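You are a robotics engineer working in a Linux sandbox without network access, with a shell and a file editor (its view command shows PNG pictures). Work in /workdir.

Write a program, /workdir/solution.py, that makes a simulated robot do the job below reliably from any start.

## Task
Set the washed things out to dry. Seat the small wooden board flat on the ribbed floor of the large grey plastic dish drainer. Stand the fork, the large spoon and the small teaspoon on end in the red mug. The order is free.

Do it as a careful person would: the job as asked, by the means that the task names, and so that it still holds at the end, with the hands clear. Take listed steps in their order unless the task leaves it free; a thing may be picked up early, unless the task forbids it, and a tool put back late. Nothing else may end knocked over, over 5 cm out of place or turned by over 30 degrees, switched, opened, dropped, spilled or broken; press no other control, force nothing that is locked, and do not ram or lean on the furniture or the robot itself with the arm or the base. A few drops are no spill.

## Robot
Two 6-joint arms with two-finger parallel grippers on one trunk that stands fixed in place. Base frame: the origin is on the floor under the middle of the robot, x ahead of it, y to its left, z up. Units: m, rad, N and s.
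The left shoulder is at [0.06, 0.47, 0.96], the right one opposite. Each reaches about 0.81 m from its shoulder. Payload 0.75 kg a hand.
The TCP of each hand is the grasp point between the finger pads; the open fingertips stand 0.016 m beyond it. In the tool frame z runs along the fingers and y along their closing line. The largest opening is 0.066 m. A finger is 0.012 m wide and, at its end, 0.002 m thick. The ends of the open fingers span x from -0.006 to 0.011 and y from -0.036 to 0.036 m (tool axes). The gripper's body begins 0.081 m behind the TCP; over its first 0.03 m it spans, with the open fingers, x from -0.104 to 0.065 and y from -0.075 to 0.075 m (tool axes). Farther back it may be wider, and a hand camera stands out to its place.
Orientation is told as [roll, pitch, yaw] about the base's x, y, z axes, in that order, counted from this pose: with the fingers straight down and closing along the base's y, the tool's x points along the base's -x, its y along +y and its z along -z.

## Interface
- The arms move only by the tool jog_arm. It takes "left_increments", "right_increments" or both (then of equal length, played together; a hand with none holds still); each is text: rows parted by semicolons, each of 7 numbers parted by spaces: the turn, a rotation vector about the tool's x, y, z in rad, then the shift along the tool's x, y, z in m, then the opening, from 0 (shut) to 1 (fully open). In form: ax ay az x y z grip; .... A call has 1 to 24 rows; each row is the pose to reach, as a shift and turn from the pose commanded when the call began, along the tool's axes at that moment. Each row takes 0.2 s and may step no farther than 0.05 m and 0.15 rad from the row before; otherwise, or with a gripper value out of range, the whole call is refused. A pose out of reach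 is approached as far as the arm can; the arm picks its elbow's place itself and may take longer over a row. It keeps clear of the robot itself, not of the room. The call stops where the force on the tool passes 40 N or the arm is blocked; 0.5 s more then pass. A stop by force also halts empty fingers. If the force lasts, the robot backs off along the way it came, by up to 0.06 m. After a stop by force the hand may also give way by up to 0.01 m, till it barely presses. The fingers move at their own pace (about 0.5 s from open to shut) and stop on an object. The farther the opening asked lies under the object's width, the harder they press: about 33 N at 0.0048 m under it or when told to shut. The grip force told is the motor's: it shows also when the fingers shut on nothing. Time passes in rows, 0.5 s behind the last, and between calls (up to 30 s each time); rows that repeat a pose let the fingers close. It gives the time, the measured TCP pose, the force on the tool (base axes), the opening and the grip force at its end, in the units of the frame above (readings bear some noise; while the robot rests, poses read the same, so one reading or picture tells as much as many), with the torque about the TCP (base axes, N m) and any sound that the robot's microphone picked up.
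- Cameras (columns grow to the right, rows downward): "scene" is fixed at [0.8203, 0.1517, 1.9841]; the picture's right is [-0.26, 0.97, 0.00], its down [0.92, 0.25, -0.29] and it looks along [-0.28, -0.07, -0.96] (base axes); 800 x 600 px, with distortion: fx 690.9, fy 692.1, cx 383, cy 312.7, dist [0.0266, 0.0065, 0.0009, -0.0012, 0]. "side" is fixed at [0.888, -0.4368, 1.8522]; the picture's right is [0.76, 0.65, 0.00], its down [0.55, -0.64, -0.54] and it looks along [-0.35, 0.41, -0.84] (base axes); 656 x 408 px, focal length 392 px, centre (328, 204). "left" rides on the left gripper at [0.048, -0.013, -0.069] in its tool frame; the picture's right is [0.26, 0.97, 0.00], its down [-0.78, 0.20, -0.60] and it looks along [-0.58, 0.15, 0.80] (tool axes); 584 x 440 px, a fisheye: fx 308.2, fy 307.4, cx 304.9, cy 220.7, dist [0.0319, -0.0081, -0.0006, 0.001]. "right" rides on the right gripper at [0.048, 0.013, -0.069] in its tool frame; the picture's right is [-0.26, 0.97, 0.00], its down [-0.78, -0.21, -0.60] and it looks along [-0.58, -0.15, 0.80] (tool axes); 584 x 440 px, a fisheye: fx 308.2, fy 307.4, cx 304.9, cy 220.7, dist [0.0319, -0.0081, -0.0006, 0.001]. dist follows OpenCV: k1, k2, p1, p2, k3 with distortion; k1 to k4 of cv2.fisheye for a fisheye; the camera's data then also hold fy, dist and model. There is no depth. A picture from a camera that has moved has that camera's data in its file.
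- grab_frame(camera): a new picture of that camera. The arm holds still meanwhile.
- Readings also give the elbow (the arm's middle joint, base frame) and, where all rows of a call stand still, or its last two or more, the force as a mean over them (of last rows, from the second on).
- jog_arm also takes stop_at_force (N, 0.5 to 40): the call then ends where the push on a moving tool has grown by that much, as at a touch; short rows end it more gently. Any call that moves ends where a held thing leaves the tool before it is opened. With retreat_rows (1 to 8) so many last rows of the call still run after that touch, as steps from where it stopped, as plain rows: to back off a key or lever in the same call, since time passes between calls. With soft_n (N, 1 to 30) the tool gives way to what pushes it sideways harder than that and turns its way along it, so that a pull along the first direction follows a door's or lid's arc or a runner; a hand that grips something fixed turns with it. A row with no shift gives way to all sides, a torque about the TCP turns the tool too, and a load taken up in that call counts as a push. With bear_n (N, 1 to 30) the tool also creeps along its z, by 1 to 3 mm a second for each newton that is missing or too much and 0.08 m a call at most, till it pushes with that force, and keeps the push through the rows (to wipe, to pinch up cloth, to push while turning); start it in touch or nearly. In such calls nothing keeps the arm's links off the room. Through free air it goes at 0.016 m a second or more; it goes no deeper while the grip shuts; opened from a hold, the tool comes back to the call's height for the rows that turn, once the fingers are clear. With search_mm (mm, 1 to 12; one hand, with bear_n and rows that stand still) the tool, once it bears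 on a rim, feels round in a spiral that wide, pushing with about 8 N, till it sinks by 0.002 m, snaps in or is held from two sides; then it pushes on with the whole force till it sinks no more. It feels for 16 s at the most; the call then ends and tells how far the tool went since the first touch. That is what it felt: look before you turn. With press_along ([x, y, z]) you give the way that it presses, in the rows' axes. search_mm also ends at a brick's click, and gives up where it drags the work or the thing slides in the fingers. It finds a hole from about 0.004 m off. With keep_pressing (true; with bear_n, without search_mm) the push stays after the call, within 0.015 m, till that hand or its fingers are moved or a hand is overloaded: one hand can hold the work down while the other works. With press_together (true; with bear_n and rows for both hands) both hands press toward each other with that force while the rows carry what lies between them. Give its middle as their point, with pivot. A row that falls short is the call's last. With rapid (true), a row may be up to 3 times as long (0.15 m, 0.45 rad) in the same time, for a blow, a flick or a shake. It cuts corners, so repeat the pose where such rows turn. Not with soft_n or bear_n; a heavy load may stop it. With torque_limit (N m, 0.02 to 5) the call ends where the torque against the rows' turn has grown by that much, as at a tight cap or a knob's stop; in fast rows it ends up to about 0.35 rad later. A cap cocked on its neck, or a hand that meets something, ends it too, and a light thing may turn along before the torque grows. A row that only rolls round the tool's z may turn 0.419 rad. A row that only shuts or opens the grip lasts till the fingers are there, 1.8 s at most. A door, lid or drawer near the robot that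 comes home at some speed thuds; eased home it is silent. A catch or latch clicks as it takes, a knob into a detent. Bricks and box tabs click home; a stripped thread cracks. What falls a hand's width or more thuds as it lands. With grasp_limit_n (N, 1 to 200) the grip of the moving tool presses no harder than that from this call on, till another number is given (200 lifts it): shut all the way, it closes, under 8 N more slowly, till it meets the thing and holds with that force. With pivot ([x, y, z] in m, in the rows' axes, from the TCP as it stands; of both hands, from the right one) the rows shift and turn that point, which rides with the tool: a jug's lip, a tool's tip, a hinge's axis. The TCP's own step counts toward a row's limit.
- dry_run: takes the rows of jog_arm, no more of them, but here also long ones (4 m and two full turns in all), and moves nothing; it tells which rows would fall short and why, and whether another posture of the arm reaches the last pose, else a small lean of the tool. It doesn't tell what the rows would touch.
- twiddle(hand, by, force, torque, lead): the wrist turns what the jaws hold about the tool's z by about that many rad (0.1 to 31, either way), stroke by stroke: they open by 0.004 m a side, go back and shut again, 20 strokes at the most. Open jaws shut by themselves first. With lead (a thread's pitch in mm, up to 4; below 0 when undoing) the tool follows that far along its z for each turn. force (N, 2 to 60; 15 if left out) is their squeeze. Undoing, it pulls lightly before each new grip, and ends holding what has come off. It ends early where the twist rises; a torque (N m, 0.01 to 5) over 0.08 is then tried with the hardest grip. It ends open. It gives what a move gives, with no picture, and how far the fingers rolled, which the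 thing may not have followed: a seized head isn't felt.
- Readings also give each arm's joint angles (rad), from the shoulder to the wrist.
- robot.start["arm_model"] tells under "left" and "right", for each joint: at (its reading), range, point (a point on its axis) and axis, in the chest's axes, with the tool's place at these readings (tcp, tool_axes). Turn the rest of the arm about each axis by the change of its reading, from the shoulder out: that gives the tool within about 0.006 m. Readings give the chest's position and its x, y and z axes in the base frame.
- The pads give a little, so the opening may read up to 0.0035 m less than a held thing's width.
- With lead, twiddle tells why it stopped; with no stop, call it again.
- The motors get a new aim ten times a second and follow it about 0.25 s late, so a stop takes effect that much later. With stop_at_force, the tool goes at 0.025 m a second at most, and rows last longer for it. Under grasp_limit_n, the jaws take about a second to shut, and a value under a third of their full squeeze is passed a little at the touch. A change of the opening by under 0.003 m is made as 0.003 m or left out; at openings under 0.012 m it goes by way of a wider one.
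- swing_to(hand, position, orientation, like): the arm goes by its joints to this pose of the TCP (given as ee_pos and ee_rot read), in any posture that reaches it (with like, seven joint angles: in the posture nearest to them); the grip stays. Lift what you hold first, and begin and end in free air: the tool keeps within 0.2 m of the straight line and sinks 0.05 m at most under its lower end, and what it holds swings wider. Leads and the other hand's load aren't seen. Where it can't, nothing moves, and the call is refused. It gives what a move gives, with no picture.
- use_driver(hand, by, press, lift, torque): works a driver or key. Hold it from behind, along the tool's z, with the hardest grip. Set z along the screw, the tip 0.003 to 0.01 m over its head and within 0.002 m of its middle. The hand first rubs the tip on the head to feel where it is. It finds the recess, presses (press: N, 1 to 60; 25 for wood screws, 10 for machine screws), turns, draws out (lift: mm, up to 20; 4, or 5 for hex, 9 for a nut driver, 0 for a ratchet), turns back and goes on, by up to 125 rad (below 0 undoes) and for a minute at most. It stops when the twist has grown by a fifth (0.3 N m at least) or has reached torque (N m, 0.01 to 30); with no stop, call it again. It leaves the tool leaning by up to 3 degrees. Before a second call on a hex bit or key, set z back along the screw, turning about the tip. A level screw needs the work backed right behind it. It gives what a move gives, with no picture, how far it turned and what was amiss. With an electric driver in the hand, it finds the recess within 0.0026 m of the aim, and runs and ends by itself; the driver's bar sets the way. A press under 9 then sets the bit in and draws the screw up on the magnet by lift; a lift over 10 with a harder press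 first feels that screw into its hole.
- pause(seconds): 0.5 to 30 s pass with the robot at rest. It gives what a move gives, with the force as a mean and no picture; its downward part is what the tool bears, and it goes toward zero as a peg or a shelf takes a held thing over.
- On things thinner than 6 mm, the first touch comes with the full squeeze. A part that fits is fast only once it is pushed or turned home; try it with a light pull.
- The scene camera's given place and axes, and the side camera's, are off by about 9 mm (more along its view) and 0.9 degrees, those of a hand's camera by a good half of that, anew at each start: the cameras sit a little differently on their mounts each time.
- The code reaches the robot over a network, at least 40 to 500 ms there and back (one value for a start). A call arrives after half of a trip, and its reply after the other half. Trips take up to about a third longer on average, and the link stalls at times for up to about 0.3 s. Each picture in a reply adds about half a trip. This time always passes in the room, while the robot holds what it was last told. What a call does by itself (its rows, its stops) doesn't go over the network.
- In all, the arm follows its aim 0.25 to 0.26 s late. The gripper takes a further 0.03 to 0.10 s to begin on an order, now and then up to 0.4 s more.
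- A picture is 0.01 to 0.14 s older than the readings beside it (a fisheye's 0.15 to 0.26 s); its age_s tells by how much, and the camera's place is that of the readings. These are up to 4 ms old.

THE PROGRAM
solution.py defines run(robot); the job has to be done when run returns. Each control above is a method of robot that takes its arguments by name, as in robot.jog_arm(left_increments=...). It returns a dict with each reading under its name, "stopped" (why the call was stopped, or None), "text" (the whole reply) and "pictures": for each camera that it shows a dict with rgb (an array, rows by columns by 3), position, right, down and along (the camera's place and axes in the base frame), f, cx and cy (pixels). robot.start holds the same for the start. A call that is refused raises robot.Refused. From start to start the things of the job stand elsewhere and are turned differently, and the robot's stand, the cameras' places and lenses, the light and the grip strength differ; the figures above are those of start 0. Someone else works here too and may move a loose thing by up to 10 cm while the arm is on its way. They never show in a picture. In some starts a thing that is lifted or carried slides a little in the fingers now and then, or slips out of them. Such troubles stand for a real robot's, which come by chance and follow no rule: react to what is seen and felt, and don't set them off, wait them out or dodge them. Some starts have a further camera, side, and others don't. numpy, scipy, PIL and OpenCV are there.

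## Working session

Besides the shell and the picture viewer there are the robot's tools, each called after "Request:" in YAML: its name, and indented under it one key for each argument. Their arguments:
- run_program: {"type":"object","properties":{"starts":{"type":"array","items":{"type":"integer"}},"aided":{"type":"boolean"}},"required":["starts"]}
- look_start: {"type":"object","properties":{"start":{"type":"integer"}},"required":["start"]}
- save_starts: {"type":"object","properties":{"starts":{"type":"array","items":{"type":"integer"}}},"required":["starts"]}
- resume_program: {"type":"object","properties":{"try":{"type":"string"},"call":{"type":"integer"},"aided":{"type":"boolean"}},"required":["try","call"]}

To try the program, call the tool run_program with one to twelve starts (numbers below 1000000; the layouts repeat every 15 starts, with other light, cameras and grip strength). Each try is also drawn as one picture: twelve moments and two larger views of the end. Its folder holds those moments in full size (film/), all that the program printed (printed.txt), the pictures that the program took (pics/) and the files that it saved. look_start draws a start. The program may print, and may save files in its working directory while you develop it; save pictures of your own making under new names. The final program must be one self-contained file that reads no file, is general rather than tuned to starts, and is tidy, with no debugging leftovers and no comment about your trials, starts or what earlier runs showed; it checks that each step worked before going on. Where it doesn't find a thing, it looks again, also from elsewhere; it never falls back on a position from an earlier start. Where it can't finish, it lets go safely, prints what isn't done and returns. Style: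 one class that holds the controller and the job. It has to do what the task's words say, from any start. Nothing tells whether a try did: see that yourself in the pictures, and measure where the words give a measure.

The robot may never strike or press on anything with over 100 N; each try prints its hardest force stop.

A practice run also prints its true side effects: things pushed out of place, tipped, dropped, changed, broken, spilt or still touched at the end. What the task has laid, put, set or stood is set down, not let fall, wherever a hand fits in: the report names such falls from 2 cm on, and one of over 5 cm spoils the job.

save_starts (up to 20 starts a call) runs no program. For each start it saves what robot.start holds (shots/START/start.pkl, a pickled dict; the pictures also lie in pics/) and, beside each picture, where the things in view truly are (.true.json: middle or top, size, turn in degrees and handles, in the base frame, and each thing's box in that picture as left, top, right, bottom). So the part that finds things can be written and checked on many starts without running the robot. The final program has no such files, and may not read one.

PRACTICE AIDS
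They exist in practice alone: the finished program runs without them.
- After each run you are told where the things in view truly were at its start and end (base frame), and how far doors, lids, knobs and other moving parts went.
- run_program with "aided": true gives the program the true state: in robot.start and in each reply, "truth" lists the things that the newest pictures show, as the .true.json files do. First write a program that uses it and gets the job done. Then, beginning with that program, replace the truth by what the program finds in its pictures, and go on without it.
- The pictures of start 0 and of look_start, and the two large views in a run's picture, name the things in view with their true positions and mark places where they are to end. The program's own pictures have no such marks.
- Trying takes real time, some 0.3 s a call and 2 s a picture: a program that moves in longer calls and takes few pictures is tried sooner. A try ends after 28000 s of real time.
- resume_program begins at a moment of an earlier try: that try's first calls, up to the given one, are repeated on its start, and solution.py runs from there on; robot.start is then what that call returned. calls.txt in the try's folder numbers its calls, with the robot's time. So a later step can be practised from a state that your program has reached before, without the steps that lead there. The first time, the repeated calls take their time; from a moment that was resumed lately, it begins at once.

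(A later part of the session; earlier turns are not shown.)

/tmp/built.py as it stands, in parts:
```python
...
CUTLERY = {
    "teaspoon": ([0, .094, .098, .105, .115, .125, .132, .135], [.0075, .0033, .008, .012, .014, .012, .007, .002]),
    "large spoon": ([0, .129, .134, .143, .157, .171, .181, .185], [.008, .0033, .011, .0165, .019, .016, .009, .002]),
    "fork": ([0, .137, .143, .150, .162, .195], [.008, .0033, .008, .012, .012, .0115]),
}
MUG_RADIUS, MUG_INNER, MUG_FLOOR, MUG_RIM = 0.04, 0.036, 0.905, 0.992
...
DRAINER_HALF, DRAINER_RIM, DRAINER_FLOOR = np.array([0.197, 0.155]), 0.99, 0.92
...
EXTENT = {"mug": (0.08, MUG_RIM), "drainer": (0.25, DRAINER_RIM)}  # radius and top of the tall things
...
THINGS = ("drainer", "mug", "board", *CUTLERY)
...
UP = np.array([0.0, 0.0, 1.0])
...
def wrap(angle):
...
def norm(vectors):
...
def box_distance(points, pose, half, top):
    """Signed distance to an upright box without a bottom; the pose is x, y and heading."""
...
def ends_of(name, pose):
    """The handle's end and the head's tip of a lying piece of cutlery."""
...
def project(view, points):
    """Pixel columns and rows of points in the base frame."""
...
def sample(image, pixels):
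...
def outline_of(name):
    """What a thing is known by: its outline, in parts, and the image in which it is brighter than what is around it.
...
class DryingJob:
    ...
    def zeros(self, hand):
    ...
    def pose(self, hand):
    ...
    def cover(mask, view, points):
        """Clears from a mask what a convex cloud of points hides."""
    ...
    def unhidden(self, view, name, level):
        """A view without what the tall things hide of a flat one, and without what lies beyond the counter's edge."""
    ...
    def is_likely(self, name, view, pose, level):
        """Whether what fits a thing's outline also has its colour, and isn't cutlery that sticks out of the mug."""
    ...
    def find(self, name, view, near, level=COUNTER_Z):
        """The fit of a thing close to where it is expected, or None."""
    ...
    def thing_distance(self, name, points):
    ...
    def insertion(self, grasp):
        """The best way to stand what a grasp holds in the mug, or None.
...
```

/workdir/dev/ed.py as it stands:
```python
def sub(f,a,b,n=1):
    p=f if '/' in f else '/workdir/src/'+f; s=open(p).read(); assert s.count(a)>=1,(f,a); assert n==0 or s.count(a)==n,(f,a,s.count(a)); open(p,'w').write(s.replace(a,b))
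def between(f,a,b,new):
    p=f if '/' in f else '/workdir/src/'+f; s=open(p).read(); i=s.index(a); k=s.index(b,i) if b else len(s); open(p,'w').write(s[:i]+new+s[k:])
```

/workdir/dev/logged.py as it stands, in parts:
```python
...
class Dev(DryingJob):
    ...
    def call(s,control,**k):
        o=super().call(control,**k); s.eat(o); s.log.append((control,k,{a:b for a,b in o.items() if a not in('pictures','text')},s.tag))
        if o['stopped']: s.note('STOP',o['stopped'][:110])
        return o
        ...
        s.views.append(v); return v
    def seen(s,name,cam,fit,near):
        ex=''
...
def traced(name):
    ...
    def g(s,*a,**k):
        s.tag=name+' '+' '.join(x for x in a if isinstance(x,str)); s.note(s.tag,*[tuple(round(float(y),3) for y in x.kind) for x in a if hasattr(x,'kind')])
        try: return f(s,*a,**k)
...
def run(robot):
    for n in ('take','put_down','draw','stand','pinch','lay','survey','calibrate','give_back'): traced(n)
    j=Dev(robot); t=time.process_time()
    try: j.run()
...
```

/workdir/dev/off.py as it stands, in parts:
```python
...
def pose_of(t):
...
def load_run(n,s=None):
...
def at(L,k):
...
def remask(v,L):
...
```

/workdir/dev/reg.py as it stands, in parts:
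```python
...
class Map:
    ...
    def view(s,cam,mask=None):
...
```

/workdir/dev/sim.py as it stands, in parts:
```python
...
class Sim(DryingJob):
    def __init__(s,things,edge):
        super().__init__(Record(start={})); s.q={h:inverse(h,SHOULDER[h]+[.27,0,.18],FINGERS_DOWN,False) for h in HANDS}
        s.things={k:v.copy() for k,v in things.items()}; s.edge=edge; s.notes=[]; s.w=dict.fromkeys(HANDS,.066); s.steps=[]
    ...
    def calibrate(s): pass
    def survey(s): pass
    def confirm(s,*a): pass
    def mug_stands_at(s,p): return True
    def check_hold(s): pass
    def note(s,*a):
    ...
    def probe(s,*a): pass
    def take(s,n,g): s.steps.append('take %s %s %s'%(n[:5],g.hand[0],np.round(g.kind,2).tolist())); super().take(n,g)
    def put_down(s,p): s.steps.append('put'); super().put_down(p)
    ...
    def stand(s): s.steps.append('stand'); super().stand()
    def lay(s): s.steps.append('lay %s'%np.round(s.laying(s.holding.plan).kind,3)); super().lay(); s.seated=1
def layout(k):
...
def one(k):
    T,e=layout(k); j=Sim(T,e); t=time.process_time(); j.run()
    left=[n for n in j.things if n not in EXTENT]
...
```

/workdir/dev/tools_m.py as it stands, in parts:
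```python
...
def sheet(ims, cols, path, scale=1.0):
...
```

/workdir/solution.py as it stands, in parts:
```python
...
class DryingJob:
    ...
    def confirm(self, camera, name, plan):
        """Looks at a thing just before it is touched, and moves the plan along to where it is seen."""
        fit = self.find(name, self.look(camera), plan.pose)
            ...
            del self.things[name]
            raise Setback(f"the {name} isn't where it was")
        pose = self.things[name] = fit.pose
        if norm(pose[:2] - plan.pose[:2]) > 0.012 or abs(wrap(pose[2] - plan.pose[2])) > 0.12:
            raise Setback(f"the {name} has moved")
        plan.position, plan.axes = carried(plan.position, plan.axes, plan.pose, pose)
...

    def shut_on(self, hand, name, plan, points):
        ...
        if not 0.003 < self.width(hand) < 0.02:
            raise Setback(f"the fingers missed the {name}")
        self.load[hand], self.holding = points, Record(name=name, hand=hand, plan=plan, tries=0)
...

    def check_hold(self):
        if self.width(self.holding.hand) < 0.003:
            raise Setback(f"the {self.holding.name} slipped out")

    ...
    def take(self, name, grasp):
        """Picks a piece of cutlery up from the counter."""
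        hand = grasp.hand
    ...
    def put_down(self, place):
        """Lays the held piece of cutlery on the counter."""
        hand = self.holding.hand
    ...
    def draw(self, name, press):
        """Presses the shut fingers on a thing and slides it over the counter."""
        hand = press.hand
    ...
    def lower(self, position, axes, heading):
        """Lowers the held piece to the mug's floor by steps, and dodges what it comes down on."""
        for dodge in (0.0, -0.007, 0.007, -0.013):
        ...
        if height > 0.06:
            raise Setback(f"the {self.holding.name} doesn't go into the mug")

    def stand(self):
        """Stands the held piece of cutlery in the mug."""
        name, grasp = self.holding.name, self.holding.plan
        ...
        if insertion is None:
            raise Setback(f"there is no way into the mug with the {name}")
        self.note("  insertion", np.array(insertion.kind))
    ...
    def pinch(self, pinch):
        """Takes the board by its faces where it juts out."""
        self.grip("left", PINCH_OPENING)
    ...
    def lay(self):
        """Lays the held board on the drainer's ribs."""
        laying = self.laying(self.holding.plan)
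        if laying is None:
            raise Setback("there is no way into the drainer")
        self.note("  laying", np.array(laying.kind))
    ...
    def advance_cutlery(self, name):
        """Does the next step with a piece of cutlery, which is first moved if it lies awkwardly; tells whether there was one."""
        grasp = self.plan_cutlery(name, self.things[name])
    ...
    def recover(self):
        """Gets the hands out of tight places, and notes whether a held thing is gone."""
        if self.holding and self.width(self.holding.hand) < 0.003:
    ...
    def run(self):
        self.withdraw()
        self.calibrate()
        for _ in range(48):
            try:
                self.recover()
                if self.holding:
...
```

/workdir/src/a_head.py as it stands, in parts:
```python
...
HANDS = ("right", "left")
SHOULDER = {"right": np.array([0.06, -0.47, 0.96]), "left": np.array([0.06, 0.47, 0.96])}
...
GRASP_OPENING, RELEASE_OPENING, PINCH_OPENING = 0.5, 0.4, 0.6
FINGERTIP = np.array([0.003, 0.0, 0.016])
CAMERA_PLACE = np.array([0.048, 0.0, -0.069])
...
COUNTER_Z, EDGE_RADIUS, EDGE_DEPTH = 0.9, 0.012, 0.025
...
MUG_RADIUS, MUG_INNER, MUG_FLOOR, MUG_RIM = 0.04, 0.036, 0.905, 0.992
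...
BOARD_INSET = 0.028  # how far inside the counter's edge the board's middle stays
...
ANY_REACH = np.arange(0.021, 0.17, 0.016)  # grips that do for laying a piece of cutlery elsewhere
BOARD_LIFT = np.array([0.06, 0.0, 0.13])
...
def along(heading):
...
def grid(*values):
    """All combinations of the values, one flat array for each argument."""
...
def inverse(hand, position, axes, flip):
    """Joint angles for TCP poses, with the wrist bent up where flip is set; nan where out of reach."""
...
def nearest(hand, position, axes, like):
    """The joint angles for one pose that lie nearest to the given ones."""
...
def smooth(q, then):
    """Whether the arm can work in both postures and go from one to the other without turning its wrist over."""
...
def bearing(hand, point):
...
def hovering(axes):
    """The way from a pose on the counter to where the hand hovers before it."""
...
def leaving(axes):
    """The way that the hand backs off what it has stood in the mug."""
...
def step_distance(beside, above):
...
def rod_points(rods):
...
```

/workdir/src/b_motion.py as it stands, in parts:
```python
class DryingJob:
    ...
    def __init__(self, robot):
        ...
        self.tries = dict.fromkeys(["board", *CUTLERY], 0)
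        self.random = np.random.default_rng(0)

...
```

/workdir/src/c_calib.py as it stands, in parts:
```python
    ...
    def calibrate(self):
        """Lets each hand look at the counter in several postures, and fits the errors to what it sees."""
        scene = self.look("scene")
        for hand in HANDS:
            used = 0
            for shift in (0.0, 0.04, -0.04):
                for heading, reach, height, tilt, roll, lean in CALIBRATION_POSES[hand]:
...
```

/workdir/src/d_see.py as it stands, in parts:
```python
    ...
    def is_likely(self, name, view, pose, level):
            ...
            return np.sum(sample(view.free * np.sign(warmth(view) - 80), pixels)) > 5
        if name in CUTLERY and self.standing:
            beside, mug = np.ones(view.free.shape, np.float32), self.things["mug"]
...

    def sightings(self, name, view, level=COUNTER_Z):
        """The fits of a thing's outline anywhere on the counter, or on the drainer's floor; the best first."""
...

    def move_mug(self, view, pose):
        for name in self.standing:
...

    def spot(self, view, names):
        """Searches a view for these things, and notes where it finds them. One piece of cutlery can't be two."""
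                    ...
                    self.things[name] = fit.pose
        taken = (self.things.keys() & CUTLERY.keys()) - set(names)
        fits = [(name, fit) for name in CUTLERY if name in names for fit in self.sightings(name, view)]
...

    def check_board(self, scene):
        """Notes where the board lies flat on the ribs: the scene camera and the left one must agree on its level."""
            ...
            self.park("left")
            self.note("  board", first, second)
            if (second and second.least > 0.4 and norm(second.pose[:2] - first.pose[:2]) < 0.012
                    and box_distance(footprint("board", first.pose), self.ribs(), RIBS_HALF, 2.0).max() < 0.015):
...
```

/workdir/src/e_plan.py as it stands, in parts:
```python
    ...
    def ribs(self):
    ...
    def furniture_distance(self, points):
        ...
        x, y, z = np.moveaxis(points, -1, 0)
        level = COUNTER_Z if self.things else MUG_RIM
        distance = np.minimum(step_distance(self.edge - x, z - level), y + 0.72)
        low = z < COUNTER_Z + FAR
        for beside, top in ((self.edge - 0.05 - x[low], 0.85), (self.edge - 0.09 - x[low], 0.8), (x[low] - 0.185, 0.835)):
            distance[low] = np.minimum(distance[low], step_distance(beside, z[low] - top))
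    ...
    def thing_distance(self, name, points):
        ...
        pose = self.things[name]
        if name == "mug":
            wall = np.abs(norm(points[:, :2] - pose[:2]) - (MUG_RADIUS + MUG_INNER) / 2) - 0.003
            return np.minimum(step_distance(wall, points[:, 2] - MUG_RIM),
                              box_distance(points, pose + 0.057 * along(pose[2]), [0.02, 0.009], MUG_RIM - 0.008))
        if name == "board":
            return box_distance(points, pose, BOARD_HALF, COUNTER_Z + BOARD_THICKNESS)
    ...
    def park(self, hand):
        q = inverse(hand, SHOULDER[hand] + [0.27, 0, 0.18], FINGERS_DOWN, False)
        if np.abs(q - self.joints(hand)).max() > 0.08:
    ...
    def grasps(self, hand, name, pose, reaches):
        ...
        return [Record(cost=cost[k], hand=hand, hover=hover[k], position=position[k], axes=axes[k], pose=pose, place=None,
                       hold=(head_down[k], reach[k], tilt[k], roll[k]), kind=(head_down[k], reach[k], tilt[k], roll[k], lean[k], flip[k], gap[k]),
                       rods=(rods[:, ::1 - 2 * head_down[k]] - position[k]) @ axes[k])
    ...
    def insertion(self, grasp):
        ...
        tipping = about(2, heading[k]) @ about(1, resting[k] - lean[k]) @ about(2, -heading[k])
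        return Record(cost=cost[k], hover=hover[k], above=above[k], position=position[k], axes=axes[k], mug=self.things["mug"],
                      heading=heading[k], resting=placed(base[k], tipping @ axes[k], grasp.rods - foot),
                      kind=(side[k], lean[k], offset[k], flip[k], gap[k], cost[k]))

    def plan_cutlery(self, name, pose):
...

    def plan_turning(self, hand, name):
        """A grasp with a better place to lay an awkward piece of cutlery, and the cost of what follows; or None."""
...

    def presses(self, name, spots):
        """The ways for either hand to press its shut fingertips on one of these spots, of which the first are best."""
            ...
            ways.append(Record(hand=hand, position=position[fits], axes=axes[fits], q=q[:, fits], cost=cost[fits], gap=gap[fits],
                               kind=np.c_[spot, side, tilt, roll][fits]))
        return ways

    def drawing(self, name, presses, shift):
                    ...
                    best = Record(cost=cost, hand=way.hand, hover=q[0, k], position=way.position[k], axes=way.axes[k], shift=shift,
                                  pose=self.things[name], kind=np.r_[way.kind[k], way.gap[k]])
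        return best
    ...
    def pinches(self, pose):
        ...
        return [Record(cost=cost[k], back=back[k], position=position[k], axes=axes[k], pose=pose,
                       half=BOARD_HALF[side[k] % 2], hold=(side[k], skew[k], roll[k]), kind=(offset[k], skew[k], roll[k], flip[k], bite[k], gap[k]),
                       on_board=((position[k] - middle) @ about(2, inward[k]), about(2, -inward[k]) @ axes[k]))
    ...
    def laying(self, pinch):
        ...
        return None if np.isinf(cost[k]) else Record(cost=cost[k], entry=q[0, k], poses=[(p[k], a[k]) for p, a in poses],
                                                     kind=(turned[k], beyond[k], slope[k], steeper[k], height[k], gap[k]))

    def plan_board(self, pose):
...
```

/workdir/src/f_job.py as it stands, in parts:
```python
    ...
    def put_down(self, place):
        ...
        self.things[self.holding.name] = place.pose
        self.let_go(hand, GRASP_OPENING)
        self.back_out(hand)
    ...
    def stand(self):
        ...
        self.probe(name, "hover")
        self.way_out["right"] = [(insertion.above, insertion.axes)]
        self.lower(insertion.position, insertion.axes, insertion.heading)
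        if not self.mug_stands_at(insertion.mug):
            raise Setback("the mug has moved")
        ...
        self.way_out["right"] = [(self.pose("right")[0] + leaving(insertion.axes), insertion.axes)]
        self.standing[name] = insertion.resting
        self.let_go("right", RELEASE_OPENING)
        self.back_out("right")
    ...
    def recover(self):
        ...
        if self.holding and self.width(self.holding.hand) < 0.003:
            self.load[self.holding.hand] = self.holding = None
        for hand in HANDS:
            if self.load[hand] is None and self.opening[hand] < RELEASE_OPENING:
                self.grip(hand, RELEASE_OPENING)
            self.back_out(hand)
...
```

View /workdir/pics/a.png

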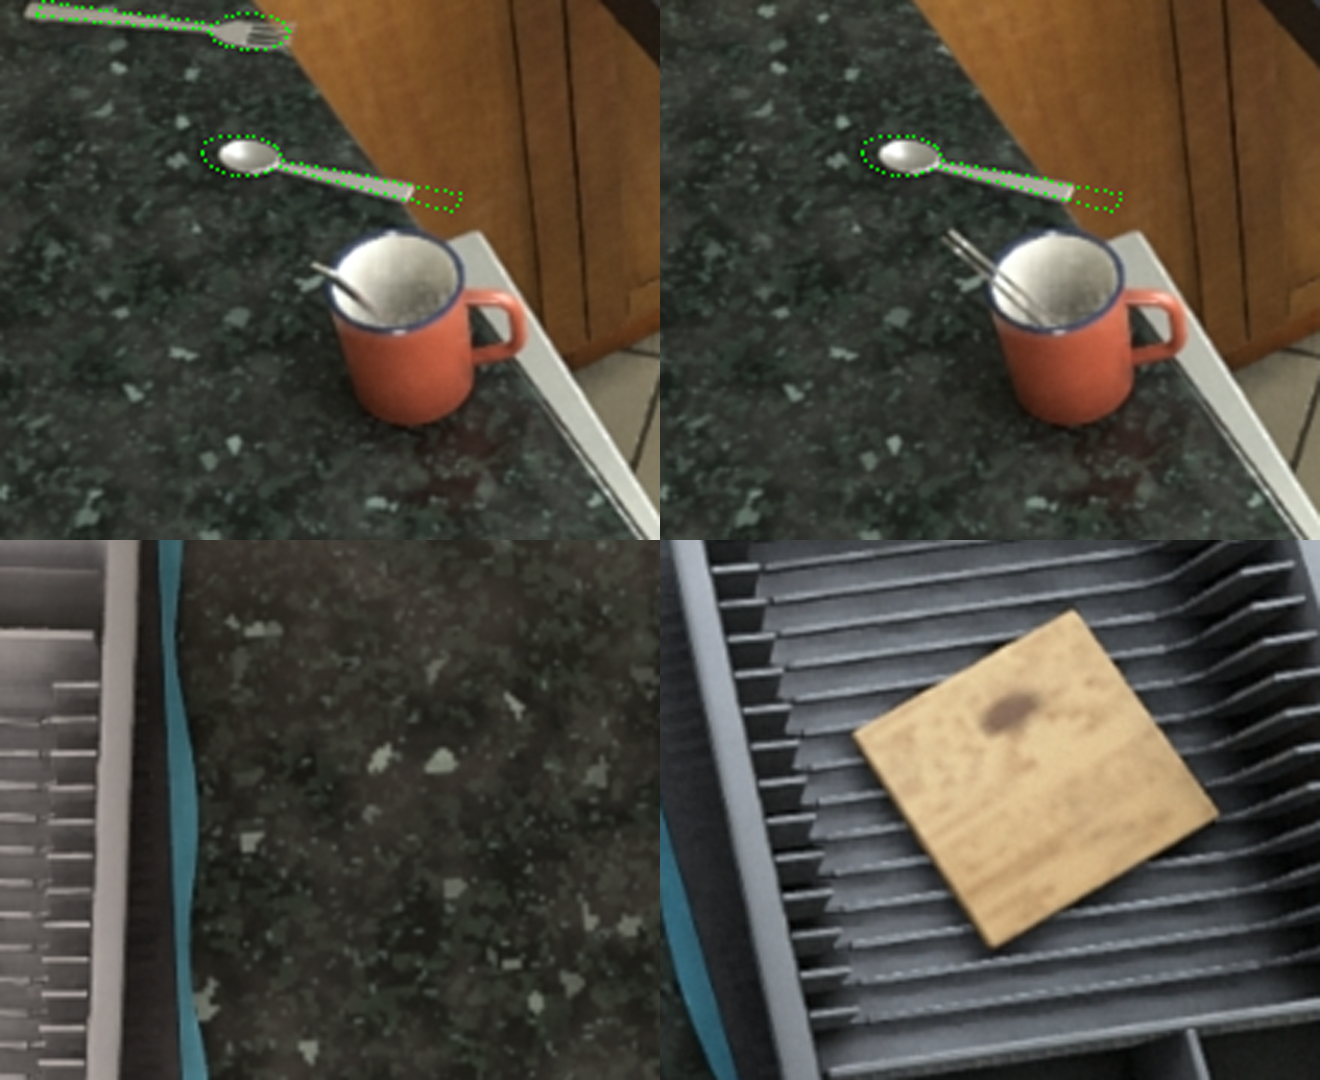

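```bash
cd /workdir && export PYTHONPATH=$PYTHONPATH:/workdir; python - <<'E'
import tools_m
from ed import *
between('d_see.py','        if name in CUTLERY and self.standing:','    def sightings','''        if name not in CUTLERY:
            return True
        shaft = np.linspace(*ends_of(name, pose), 12)
        if "drainer" in self.things and box_distance(shaft, self.things["drainer"], DRAINER_HALF, DRAINER_RIM).min() < 0.02:
            return False
        if not self.standing:
            return True
        mug, (clear, beyond) = self.mug_body(self.things["mug"], MUG_RADIUS + 0.008), np.ones((2, *view.free.shape), np.float32)
        self.cover(clear, view, mug)
        self.cover(beyond, view, np.r_[mug, self.mug_body(self.things["mug"], 0.08)[24:] + 0.11 * UP])
        return sample(clear, project(view, shaft)[None]).all() or sample(beyond, project(view, shaft)[None]).any()

''')
between('d_see.py','        taken = (self.things.keys() & CUTLERY','    def check_board','''        found = (self.things.keys() & CUTLERY.keys()) - set(names)
        fits = [(name, fit) for name in CUTLERY if name in names for fit in self.sightings(name, view)]
        for name, fit in sorted(fits, key=lambda pair: (pair[0] in self.standing) * 0 - pair[1].support):
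            others = self.things.keys() & CUTLERY.keys() if name in self.standing else found
            shaft = np.linspace(*ends_of(name, fit.pose), 10)
            if name not in found and all(np.sum(self.thing_distance(piece, shaft) < 0) < 4 for piece in others):
                self.standing.pop(name, None)
                self.things[name] = fit.pose
                found.add(name)

'''.replace("(pair[0] in self.standing) * 0 - pair","-pair"))
sub('d_see.py','(second and second.least > 0.4 and norm','(second and norm')
sub('d_see.py','            self.note("  board", first, second)\n','')
sub('f_job.py','''        self.way_out["right"] = [(insertion.above, insertion.axes)]
''','''        self.way_out["right"] = [(insertion.above, insertion.axes)]
        self.standing[name] = insertion.resting
''')
sub('f_job.py','''        self.standing[name] = insertion.resting
        self.let_go''','''        self.let_go''')
sub('f_job.py','''            self.load[self.holding.hand] = self.holding = None
        for hand''','''            self.load[self.holding.hand] = self.holding = None
        if self.holding:
            self.standing.pop(self.holding.name, None)
        for hand''')
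E
cat > dev/regress.py <<'E'
"all logged survey views: does spot() find what lies on the counter, and nothing else?"
import os; os.environ['OMP_NUM_THREADS']=os.environ['OPENBLAS_NUM_THREADS']='1'
import tools_m,sys
from off import *
def one(d):
    r,s=os.path.basename(d).split('_start'); L=load_run(int(r),int(s)); out=[]; mar=[]
    for v in L['views']:
        if not v.tag.startswith('survey') or not v.truth: continue
        j=remask(v,L); T={n:pose_of(t)[1] for n,t in v.truth.items() if n in EXTENT or t['centre'][2]<.915}
        for n in CUTLERY:
            if n in v.truth and n not in T and n not in j.standing: j.standing[n]=np.zeros((3,2,3))+[[[0,0,0],[0,0,.1]]]
            j.things.pop(n,None)
        if v.camera!='scene':
            j.spot(v,list(CUTLERY))
        else: j.things.pop('board',0); j.spot(v,THINGS)
        for n in THINGS:
            if n in j.things and (n not in T or norm((j.things[n]-T[n])[:2])>.022 or n in CUTLERY and abs(wrap(j.things[n][2]-T[n][2]))>.15): out.append((v.n,v.camera,'FALSE',n,j.things[n].round(2)))
            if n in T and n not in j.things and v.camera=='scene': out.append((v.n,'MISS',n))
    return os.path.basename(d),out
if __name__=='__main__':
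    from multiprocessing import Pool
    for d,o in Pool(2).map(one,sorted(sum((glob.glob('/workdir/runs/%s*'%a) for a in sys.argv[1:]),[])),1): print(d,o)
E
time python dev/regress.py 022 023
python - <<'E'
import tools_m
from off import *
L=load_run(23,17)
for k in range(196,208):
    c,a,o,t=L['log'][k]
    if c!='grab_frame': j=at(L,k); print(k,c,j.pose('right')[0],o['right_contact_force'],o['right_width'],o['stopped'] and o['stopped'][:20])
E
```

```text
022_start19 [(51, 'MISS', 'fork'), (73, 'MISS', 'board'), (73, 'MISS', 'fork'), (97, 'MISS', 'fork'), (136, 'MISS', 'fork'), (170, 'MISS', 'fork')]
022_start21 []
022_start22 [(51, 'MISS', 'teaspoon'), (72, 'MISS', 'teaspoon'), (96, 'MISS', 'teaspoon'), (131, 'MISS', 'teaspoon'), (153, 'MISS', 'teaspoon')]
023_start17 []
023_start23 []
023_start24 []
023_start25 []
023_start26 []
023_start27 [(51, 'MISS', 'board'), (89, 'MISS', 'board')]
023_start28 []
196 jog_arm [ 0.499 -0.223  1.139] [0.0, 0.7, 5.3] 0.0127 None
197 jog_arm [ 0.498 -0.223  1.138] [-1.7, 0.6, -0.7] 0.0127 None
200 jog_arm [ 0.503 -0.222  1.125] [2.4, -0.8, 7.2] 0.0127 None
201 jog_arm [ 0.503 -0.22   1.106] [-5.1, -3.5, -0.7] 0.0127 None
202 jog_arm [ 0.502 -0.22   1.093] [3.0, -1.0, 6.2] 0.0127 None
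203 jog_arm [ 0.502 -0.221  1.079] [2.9, -0.5, 6.6] 0.0127 None
204 jog_arm [ 0.501 -0.22   1.061] [-3.7, -1.7, -2.5] 0.0 stopped in row 4 (ri
205 jog_arm [ 0.501 -0.219  1.061] [-0.1, 1.7, 0.9] 0.0259 None
206 swing_to [ 0.501 -0.219  1.061] [3.1, 0.5, -2.3] 0.0259 None
207 jog_arm [ 0.498 -0.225  1.14 ] [1.1, 1.4, -10.1] 0.0259 None
real	5m18.799s
user	10m23.902s
sys	0m3.776s
```

```bash
cd /workdir && export PYTHONPATH=$PYTHONPATH:/workdir; cat > t_.py <<'E'
import tools_m
from off import *
ims=[]
for r,s,n,name in ((22,19,51,'fork'),(22,19,73,'board'),(22,22,51,'teaspoon'),(23,27,51,'board'),(23,27,89,'board'),(22,22,153,'teaspoon')):
    L=load_run(r,s); v=[v for v in L['views'] if v.n==n][0]; j=remask(v,L); j.things={k:pose_of(t)[1] for k,t in v.truth.items()}; T=j.things[name]
    u=j.unhidden(v,name,.9); im=v.rgb.copy(); im[u.free==0]=im[u.free==0]*[1,.6,.6]
    f=j.find(name,v,T); print(s,n,name,T,f and 'v%.2f s%.0f a%.2f l%.2f'%(f.share,f.support,f.average,f.least),len(outline_of(name).points)*.22, j.is_likely(name,u,T,.9))
    c=project(v,np.r_[T[:2],.9]).astype(int); im=np.pad(im,((100,100),(100,100),(0,0))); c+=100; ims.append(im[c[1]-75:c[1]+75,c[0]-85:c[0]+85])
sheet(ims,3,'pics/a.png',2.4)
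E
python t_.py
```

```text
19 51 fork [ 0.538 -0.482 -2.915] v0.88 s52 a0.70 l0.24 32.34 True
19 73 board [0.487 0.093 1.798] v0.29 s24 a0.91 l0.90 28.16 True
22 51 teaspoon [ 0.618 -0.27   2.88 ] v0.52 s30 a0.86 l0.87 22.0 True
27 51 board [ 0.579  0.076 -2.548] None 28.16 False
27 89 board [ 0.493  0.08  -2.531] None 28.16 False
22 153 teaspoon [ 0.559 -0.367  1.414] v0.93 s53 a0.86 l0.82 22.0 False
```

View /workdir/pics/a.png

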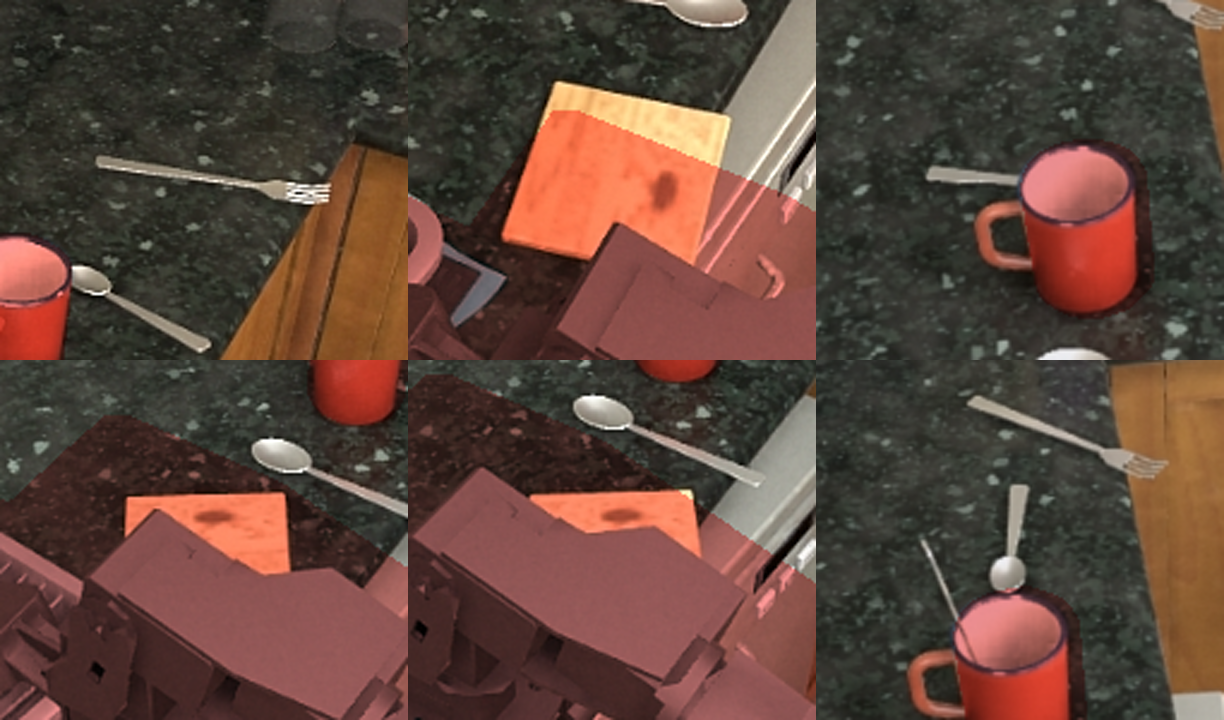

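```bash
cd /workdir && export PYTHONPATH=$PYTHONPATH:/workdir; cp -r src /tmp/src_before_clean; cat > src/f_job.py <<'E'

    # ---- Steps --------------------------------------------------------------------------------------------

    def confirm(self, camera, name, plan):
        """Looks at a thing just before it is touched, and moves the plan along to where it is seen."""
        fit = self.find(name, self.look(camera), plan.pose)
        if fit is None:
            del self.things[name]
            raise Setback(f"the {name} isn't where it was")
        pose = self.things[name] = fit.pose
        if norm(pose[:2] - plan.pose[:2]) > 0.012 or abs(wrap(pose[2] - plan.pose[2])) > 0.12:
            raise Setback(f"the {name} has moved")
        plan.position, plan.axes = carried(plan.position, plan.axes, plan.pose, pose)
        plan.pose = pose

    def watch(self, name):
        """Makes sure that the mug or the drainer still stands where it did, and that the hand still holds its load."""
        view, pose, tolerance = self.look("scene"), self.things[name], 0.006
        fit = self.find(name, view, pose) or next(iter(self.sightings(name, view)), None)
        found = fit and fit.pose
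        if fit is None and name == "mug":  # hidden by the right hand
            self.travel("left", self.viewpoint("left", np.r_[pose[:2], MUG_RIM], 0.32, 0.5))
            view = self.look("left")
            found, tolerance = self.find_mug_wall(view), 0.012
        if found is None:
            raise Setback(f"the {name} can't be seen")
        if norm(found[:2] - pose[:2]) > tolerance or name == "drainer" and abs(found[2] - pose[2]) > 0.04:
            self.note_place(name, view, found)
            raise Setback(f"the {name} has moved")
        self.check_hold()

    def shut_on(self, hand, name, plan, points):
        self.grip(hand, 0.0)
        if not HELD_WIDTHS[0] < self.width(hand) < HELD_WIDTHS[1]:
            raise Setback(f"the fingers missed the {name}")
        self.load[hand], self.holding = points, Record(name=name, hand=hand, plan=plan, tries=0)
        del self.things[name]

    def check_hold(self):
        if self.width(self.holding.hand) < HELD_WIDTHS[0]:
            raise Setback(f"the {self.holding.name} slipped out")

    def let_go(self, hand, opening):
        self.load[hand] = self.holding = None
        self.grip(hand, opening)

    def back_out(self, hand):
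        way_out, self.way_out[hand] = self.way_out[hand], None
        for position, axes in way_out or ():
            self.line(hand, position, axes, step=0.01)

    def take(self, name, grasp):
        """Picks a piece of cutlery up from the counter."""
        hand = grasp.hand
        self.travel(hand, grasp.hover)
        self.confirm(hand, name, grasp)
        self.way_out[hand] = [(grasp.position + hovering(grasp.axes), grasp.axes)]
        self.settle(hand, grasp.position + 0.01 * UP, grasp.axes, GRASP_OPENING, step=0.012)
        self.confirm(hand, name, grasp)
        self.line(hand, grasp.position, grasp.axes, step=0.004)
        self.bear(hand, 3, np.zeros((7, 3)), [GRASP_OPENING] * 7)
        self.shut_on(hand, name, grasp, rod_points(grasp.rods))
        self.back_out(hand)
        self.check_hold()

    def put_down(self, place):
        """Lays the held piece of cutlery on the counter."""
        hand = self.holding.hand
        self.travel(hand, place.hover)
        self.way_out[hand] = [(place.position + hovering(place.axes), place.axes)]
        self.settle(hand, place.position + 0.008 * UP, place.axes, step=0.012)
        self.line(hand, place.position, place.axes, step=0.004)
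        self.things[self.holding.name] = place.pose
        self.let_go(hand, GRASP_OPENING)
        self.back_out(hand)

    def draw(self, name, press):
        """Presses the shut fingers on a thing and slides it over the counter."""
        hand = press.hand
        self.travel(hand, press.hover)
        self.confirm(hand, name, press)
        self.way_out[hand] = [(press.position + hovering(press.axes), press.axes)]
        self.settle(hand, press.position + 0.012 * UP, press.axes, 0.5, step=0.012)
        self.confirm(hand, name, press)
        self.settle(hand, press.position + 0.003 * UP, press.axes, 0.0, step=0.003)
        goal = self.pose(hand)[0] + press.shift
        for waiting in (8, 0, 0):
            rest = (goal - self.pose(hand)[0]) * [1, 1, 0]
            if norm(rest) > 0.003:
                shares = np.r_[np.zeros(waiting), np.linspace(0, 1, min(int(norm(rest) / 0.005), 13) + 2)[1:], 1]
                self.bear(hand, 8, np.outer(shares, rest), 0 * shares)
        self.things[name] = press.pose + press.shift
        self.way_out[hand] = [(self.pose(hand)[0] + 0.02 * UP, None), (press.position + press.shift + hovering(press.axes), press.axes)]
        self.back_out(hand)

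    def lower(self, insertion):
        """Lowers the held piece to the mug's floor by steps, and dodges what it comes down on."""
        for dodge in (0.0, -0.007, 0.007, -0.013):
            goal = insertion.position + dodge * along(insertion.heading)
            height = self.pose("right")[0][2] - goal[2]
            if dodge:
                height += 0.008
                self.line("right", self.pose("right")[0] + 0.008 * UP, insertion.axes, step=0.004)
                self.line("right", goal + height * UP, insertion.axes, step=0.004)
            for aim in np.linspace(height, 0, int(height / 0.016) + 2)[1:]:
                self.line("right", goal + aim * UP, insertion.axes, step=0.006)
                height = self.pose("right")[0][2] - goal[2]
                if height > aim + 0.006:
                    break
            if height < 0.015:
                return
        if height > 0.04:
            raise Setback(f"the {self.holding.name} doesn't go into the mug")

    def stand(self):
        """Stands the held piece of cutlery in the mug."""
        name = self.holding.name
        self.park("left")
        insertion = self.insertion(self.holding.plan)
        if insertion is None:
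            raise Setback(f"there is no way into the mug with the {name}")
        self.travel("right", insertion.hover)
        self.settle("right", insertion.above, insertion.axes)
        self.watch("mug")
        self.way_out["right"] = [(insertion.above, insertion.axes)]
        self.standing[name] = insertion.resting
        self.lower(insertion)
        self.watch("mug")
        self.way_out["right"] = [(self.pose("right")[0] + leaving(insertion.axes), insertion.axes)]
        self.let_go("right", RELEASE_OPENING)
        self.back_out("right")

    def pinch(self, pinch):
        """Takes the board by its faces where it juts out."""
        self.grip("left", PINCH_OPENING)
        self.travel("left", pinch.back)
        self.settle("left", pinch.position - 0.045 * pinch.axes[:, 2], pinch.axes)
        self.confirm("scene", "board", pinch)
        self.way_out["left"] = [(pinch.position - 0.05 * pinch.axes[:, 2], pinch.axes)]
        self.settle("left", pinch.position + 0.001 * UP, pinch.axes, step=0.008)
        self.confirm("scene", "board", pinch)
        self.shut_on("left", "board", pinch, (footprint("board", pinch.pose)[::4] - pinch.position) @ pinch.axes)
        self.way_out["left"] = [(pinch.position + way, pinch.axes) for way in (0.035 * UP, BOARD_LIFT)]
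        self.back_out("left")
        self.check_hold()

    def lay(self):
        """Lays the held board on the drainer's ribs."""
        laying = self.laying(self.holding.plan)
        if laying is None:
            raise Setback("there is no way into the drainer")
        entry, near, down, low, back, out = laying.poses
        self.travel("left", laying.entry)
        self.watch("drainer")
        self.way_out["left"] = [entry]
        self.settle("left", *near, step=0.012)
        self.watch("drainer")
        self.line("left", *down, step=0.004)
        self.way_out["left"] = [out]
        self.let_go("left", RELEASE_OPENING)
        self.line("left", *low, 1.0, step=0.006)
        self.line("left", *back, step=0.003)
        self.back_out("left")

    def give_back(self):
        """Returns the held thing to where it was taken, or as near to that as there is room."""
        name, plan = self.holding.name, self.holding.plan
        if name in CUTLERY:
            return self.put_down(self.plan_return(name, plan))
        self.travel("left", nearest("left", plan.position + BOARD_LIFT, plan.axes, plan.back))
        for height in (0.035, 0.0):
            self.settle("left", plan.position + height * UP, plan.axes, step=0.01)
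        self.way_out["left"] = [(plan.position - 0.05 * plan.axes[:, 2], plan.axes)]
        self.things["board"] = plan.pose
        self.let_go("left", PINCH_OPENING)
        self.back_out("left")

    # ---- The job ------------------------------------------------------------------------------------------

    def advance_board(self):
        """Does the next step with the board, which is first drawn to the counter's edge; tells whether there was one."""
        pose = self.things["board"]
        pinch = self.plan_board(pose) if pose[0] < self.edge + 0.07 else None
        if pinch is None or pinch.cost > 1.0 and pose[0] > self.edge + BOARD_INSET + 0.008 and self.tries["board"] < 4:
            press = self.plan_drawing()
            if press:
                self.draw("board", press)
                return True
        if pinch:
            self.pinch(pinch)
        return pinch is not None

    def advance_cutlery(self, name):
        """Does the next step with a piece of cutlery, which is first moved if it lies awkwardly; tells whether there was one."""
        grasp = self.plan_cutlery(name, self.things[name])
        cost = np.inf if grasp is None else grasp.total if len(self.shifted[name]) < 3 else 0.0
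        for hand, limit in (("right", 2.2), ("left", 3.2)):
            turning = cost > limit and self.plan_turning(hand, name)
            if turning and turning.total < cost - 0.4:
                self.shifted[name].append(self.things[name])
                self.take(name, turning)
                return True
        sliding = cost > 3.2 and self.plan_sliding(name)
        if sliding and sliding.cost < cost - 0.4:
            self.shifted[name].append(self.things[name])
            self.draw(name, sliding)
        elif grasp:
            self.take(name, grasp)
        return bool(sliding or grasp)

    def advance(self):
        """Does the next step with what lies on the counter; tells whether there was one."""
        waiting = ["board"] if {"board", "drainer"} <= self.things.keys() else []
        if "mug" in self.things:
            waiting += sorted(self.things.keys() & CUTLERY.keys(), key=lambda name: norm((self.things[name] - self.things["mug"])[:2]))
        for name in sorted(waiting, key=lambda name: self.tries[name] // 5):
            self.tries[name] += 1
            if self.tries[name] <= MOST_TRIES and (self.advance_board() if name == "board" else self.advance_cutlery(name)):
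                return True
        return False

    def deliver(self):
        """Takes the held thing to its place, or back if that fails too often."""
        self.holding.tries += 1
        if self.holding.tries > 4:
            self.give_back()
        elif self.holding.name == "board":
            self.lay()
        elif self.holding.plan.place:
            self.put_down(self.holding.plan.place)
        else:
            self.stand()

    def work(self):
        """Does the next step. With empty hands it first looks at everything anew, and so checks the last step."""
        if self.holding:
            return self.deliver()
        self.withdraw()
        self.survey()
        self.finished = not self.advance()

    def withdraw(self):
        """Puts back what is still held, and takes the open hands out of the way."""
        if self.holding:
            self.give_back()
        for hand in HANDS:
            self.park(hand)
            if self.opening[hand] < 1:
                self.grip(hand, 1.0)

    def recover(self):
        """Gets the hands out of tight places, and notes whether a held thing is gone."""
        if self.holding and self.width(self.holding.hand) < HELD_WIDTHS[0]:
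            self.load[self.holding.hand] = self.holding = None
        if self.holding:
            self.standing.pop(self.holding.name, None)
        for hand in HANDS:
            if self.load[hand] is None and self.opening[hand] < RELEASE_OPENING:
                self.grip(hand, RELEASE_OPENING)
            self.back_out(hand)

    def attempt(self, step):
        """Does a step, beginning in free air; tells whether it went through."""
        try:
            self.recover()
            step()
        except Setback as setback:
            print(f"Setback: {setback}")
            return False
        return True

    def run(self):
        if any(self.attempt(self.calibrate) for _ in range(3)):
            for _ in range(MOST_STEPS):
                if not self.finished:
                    self.attempt(self.work)
        undone = [] if any(self.attempt(self.withdraw) for _ in range(3)) else ["the hands aren't clear"]
        undone += [f"the {name} isn't known to stand in the mug" for name in CUTLERY if name not in self.standing]
        undone += ["the board isn't seen to lie flat in the drainer"] * (self.seated is None)
        print("Not done: " + "; ".join(undone) if undone else "The board lies in the drainer and the cutlery stands in the mug.")


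def run(robot):
    DryingJob(robot).run()
E
python - <<'E'
import tools_m,re
from ed import *
between('d_see.py','    def move_mug','    def spot','''    def note_place(self, name, view, pose):
        """Notes where a thing is seen. What stands in the mug goes along with it."""
        if name == "mug":
            pose = np.r_[pose[:2], self.handle_heading(view, pose)]
            self.standing = {piece: rods + (pose - self.things[name]) * [1, 1, 0] for piece, rods in self.standing.items()}
        self.standing.pop(name, None)
        self.things[name] = pose

''')
sub('d_see.py','''                if name == "mug":
                    self.move_mug(view, fit.pose)
                else:
                    self.things[name] = fit.pose
''','''                self.note_place(name, view, fit.pose)
''')
sub('d_see.py','''                self.standing.pop(name, None)
                self.things[name] = fit.pose
''','''                self.note_place(name, view, fit.pose)
''')
sub('a_head.py','FINGERTIP =','HELD_WIDTHS = 0.003, 0.02  # between these the fingers hold a handle or the board\nFINGERTIP =')
sub('a_head.py','FAR = ','MOST_TRIES, MOST_STEPS = 12, 60  # with one thing, and in all\nFAR = ')
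sub('b_motion.py','        self.random =','        self.finished = False\n        self.random =')
sub('c_calib.py','''        scene = self.look("scene")
        for hand in HANDS:
            used = 0
''','''        self.withdraw()
        scene, self.matches = self.look("scene"), []
        for hand in HANDS:
            used = 0
''')
sub('e_plan.py','SHOULDER[hand] + [0.27, 0, 0.18]','SHOULDER[hand] + [0.18, 0, 0.18]')
sub('e_plan.py','''        level = COUNTER_Z if self.things else MUG_RIM
        distance = np.minimum(step_distance(self.edge - x, z - level), y + 0.72)
''','''        level = COUNTER_Z if self.things else MUG_RIM
        bottles = self.things["drainer"][1] - 1.05 if "drainer" in self.things else -0.69
        distance = np.minimum(step_distance(self.edge - x, z - level), y - bottles)
''')
between('e_plan.py','    def plan_turning','    def presses','''    def setting_down(self, name, grasps, place):
        """The first of these grasps of one hand with which a piece can be laid at a place, and how; or None."""
        hand, flip = grasps[0].hand, np.array([grasp.hover[4] < 0 for grasp in grasps])
        position, axes = carried(np.array([grasp.position for grasp in grasps]), np.array([grasp.axes for grasp in grasps]),
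                                 grasps[0].pose, place)
        q, hover = (inverse(hand, position + way, axes, flip) for way in (0, hovering(axes)))
        fits = np.flatnonzero(smooth(q, hover))[:5]
        for k in fits if len(fits) and self.is_free(name, [place], 0.03) else ():
            if self.clearance(hand, np.array([q[k], hover[k]]), GRASP_OPENING, (name,), True).min() > 0.012:
                return Record(grasp=grasps[k], pose=place, hover=hover[k], position=position[k], axes=axes[k])
        return None

    def plan_return(self, name, grasp):
        """How to lay the held piece down again, near where it was."""
        shifts = np.c_[tuple(grid(*[np.arange(-6, 7) * 0.02] * 2, [0]))]
        ways = (self.setting_down(name, [grasp], grasp.pose + shift) for shift in shifts[np.argsort(norm(shifts))])
        return next(filter(None, ways), grasp)

    def plan_turning(self, hand, name):
        """A grasp with a better place to lay an awkward piece of cutlery, and the cost of what follows; or None."""
        pose, best, tried = self.things[name], None, 0
        grasps = self.grasps(hand, name, pose, ANY_REACH)[:60]
        x, y, side = grid(self.edge + np.arange(2, 7) * 0.035, np.arange(-10, 2) * 0.05, np.arange(-6, 7) * 0.2)
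        places = np.c_[x, y, bearing("right", (x, y)) + side]
        remote = np.maximum(norm(places[:, :2] - SHOULDER["right"][:2]) - 0.56, 0)
        order = np.argsort(4 * norm(places[:, :2] - pose[:2]) + 0.6 * np.abs(side) + 10 * remote + self.random.uniform(0, 0.5, len(x)))
        for place in filter(None, (self.setting_down(name, grasps, place) for place in places[order] if grasps)):
            after, tried = self.plan_cutlery(name, place.pose), tried + 1
            if after and (best is None or after.total + 0.3 * place.grasp.cost < best.total):
                best = place.grasp
                best.total, best.place = after.total + 0.3 * best.cost, place
            if tried >= (8 if best else 30):
                break
        return best

''')
s=open('src/e_plan.py').read()
s=s.replace(', kind=(head_down[k], reach[k], tilt[k], roll[k], lean[k], flip[k], gap[k]),',',')
s=s.replace(',\n                      kind=(side[k], lean[k], offset[k], flip[k], gap[k], cost[k]))',')').replace(', mug=self.things["mug"],',',')
s=s.replace(',\n                               kind=np.c_[spot, side, tilt, roll][fits]))','))').replace(', kind=np.r_[way.kind[k], way.gap[k]])',')')
s=s.replace(' kind=(offset[k], skew[k], roll[k], flip[k], bite[k], gap[k]),','').replace(',\n                                                     kind=(turned[k], beyond[k], slope[k], steeper[k], height[k], gap[k]))',')')
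assert 'kind' not in s; open('src/e_plan.py','w').write(s)
between('/workdir/dev/logged.py','    def seen(','    def survey','''    def find(s,name,view,near,level=COUNTER_Z):
        fit=super().find(name,view,near,level); ex=''
        if fit and name in s.truth: ex='true err %s'%((fit.pose-pose_of(s.truth[name])[1])[:2]*1000).round()
        if fit is None or norm((fit.pose-near)[:2])>.006 or fit.average<.55: s.note('   see',name,view.camera,None if fit is None else '%s a%.2f s%.0f'%(((fit.pose-near)*[1000,1000,57]).round(),fit.average,fit.support),ex)
        return fit
    def lower(s,i):
        s.probe(s.holding.name,'hover'); super().lower(i); h=s.pose('right')[0][2]-i.position[2]
        if abs(h)>.005: s.note('   lowered to %.3f'%h)
    def lay(s): super().lay(); s.probe('board','out')
    def stand(s): n=s.holding.name; super().stand(); s.probe(n,'left')
''')
between('/workdir/dev/logged.py','            bad=[','            if bad','''            bad=[(n,x.round()) for n,x in e.items() if norm(x[:2])>20 or abs(x[2])>(8 if n!='mug' else 35)]
''')
sub('/workdir/dev/logged.py',"*[tuple(round(float(y),3) for y in x.kind) for x in a if hasattr(x,'kind')]","*[getattr(x,'hand','')[:1]+str(np.round(getattr(x,'hold',getattr(x,'shift',[])),2).tolist()) for x in a if isinstance(x,Record)]")
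sub('/workdir/dev/logged.py',"    j=Dev(robot);","    j=Dev(robot); globals()['print']=j.note;")
sub('/workdir/dev/logged.py',"if o['stopped']: s.note('STOP',o['stopped'][:110])","pass")
sub('/workdir/dev/sim.py',"def mug_stands_at(s,p): return True","def watch(s,n): pass")
sub('/workdir/dev/sim.py',"np.round(g.kind,2)","np.round(g.hold,2)")
sub('/workdir/dev/sim.py',"'lay %s'%np.round(s.laying(s.holding.plan).kind,3)","'lay'")
sub('/workdir/dev/sim.py',"j=Sim(T,e); t=time","j=Sim(T,e); import off; off.print=lambda x:x.startswith('Setb') and j.note(x); t=time")
sub('/workdir/dev/sim.py',"+[.27,0,.18]","+[.18,0,.18]")
E
grep -n "note(\|probe\|seen(" src/*.py; ./build.sh dev; timeout 500 python dev/sim.py "list(range(15))+[128,134,1031]"
```

```text
fail 0 of 18 mean steps 9.333333333333334 cpu 13.140199587833331
```

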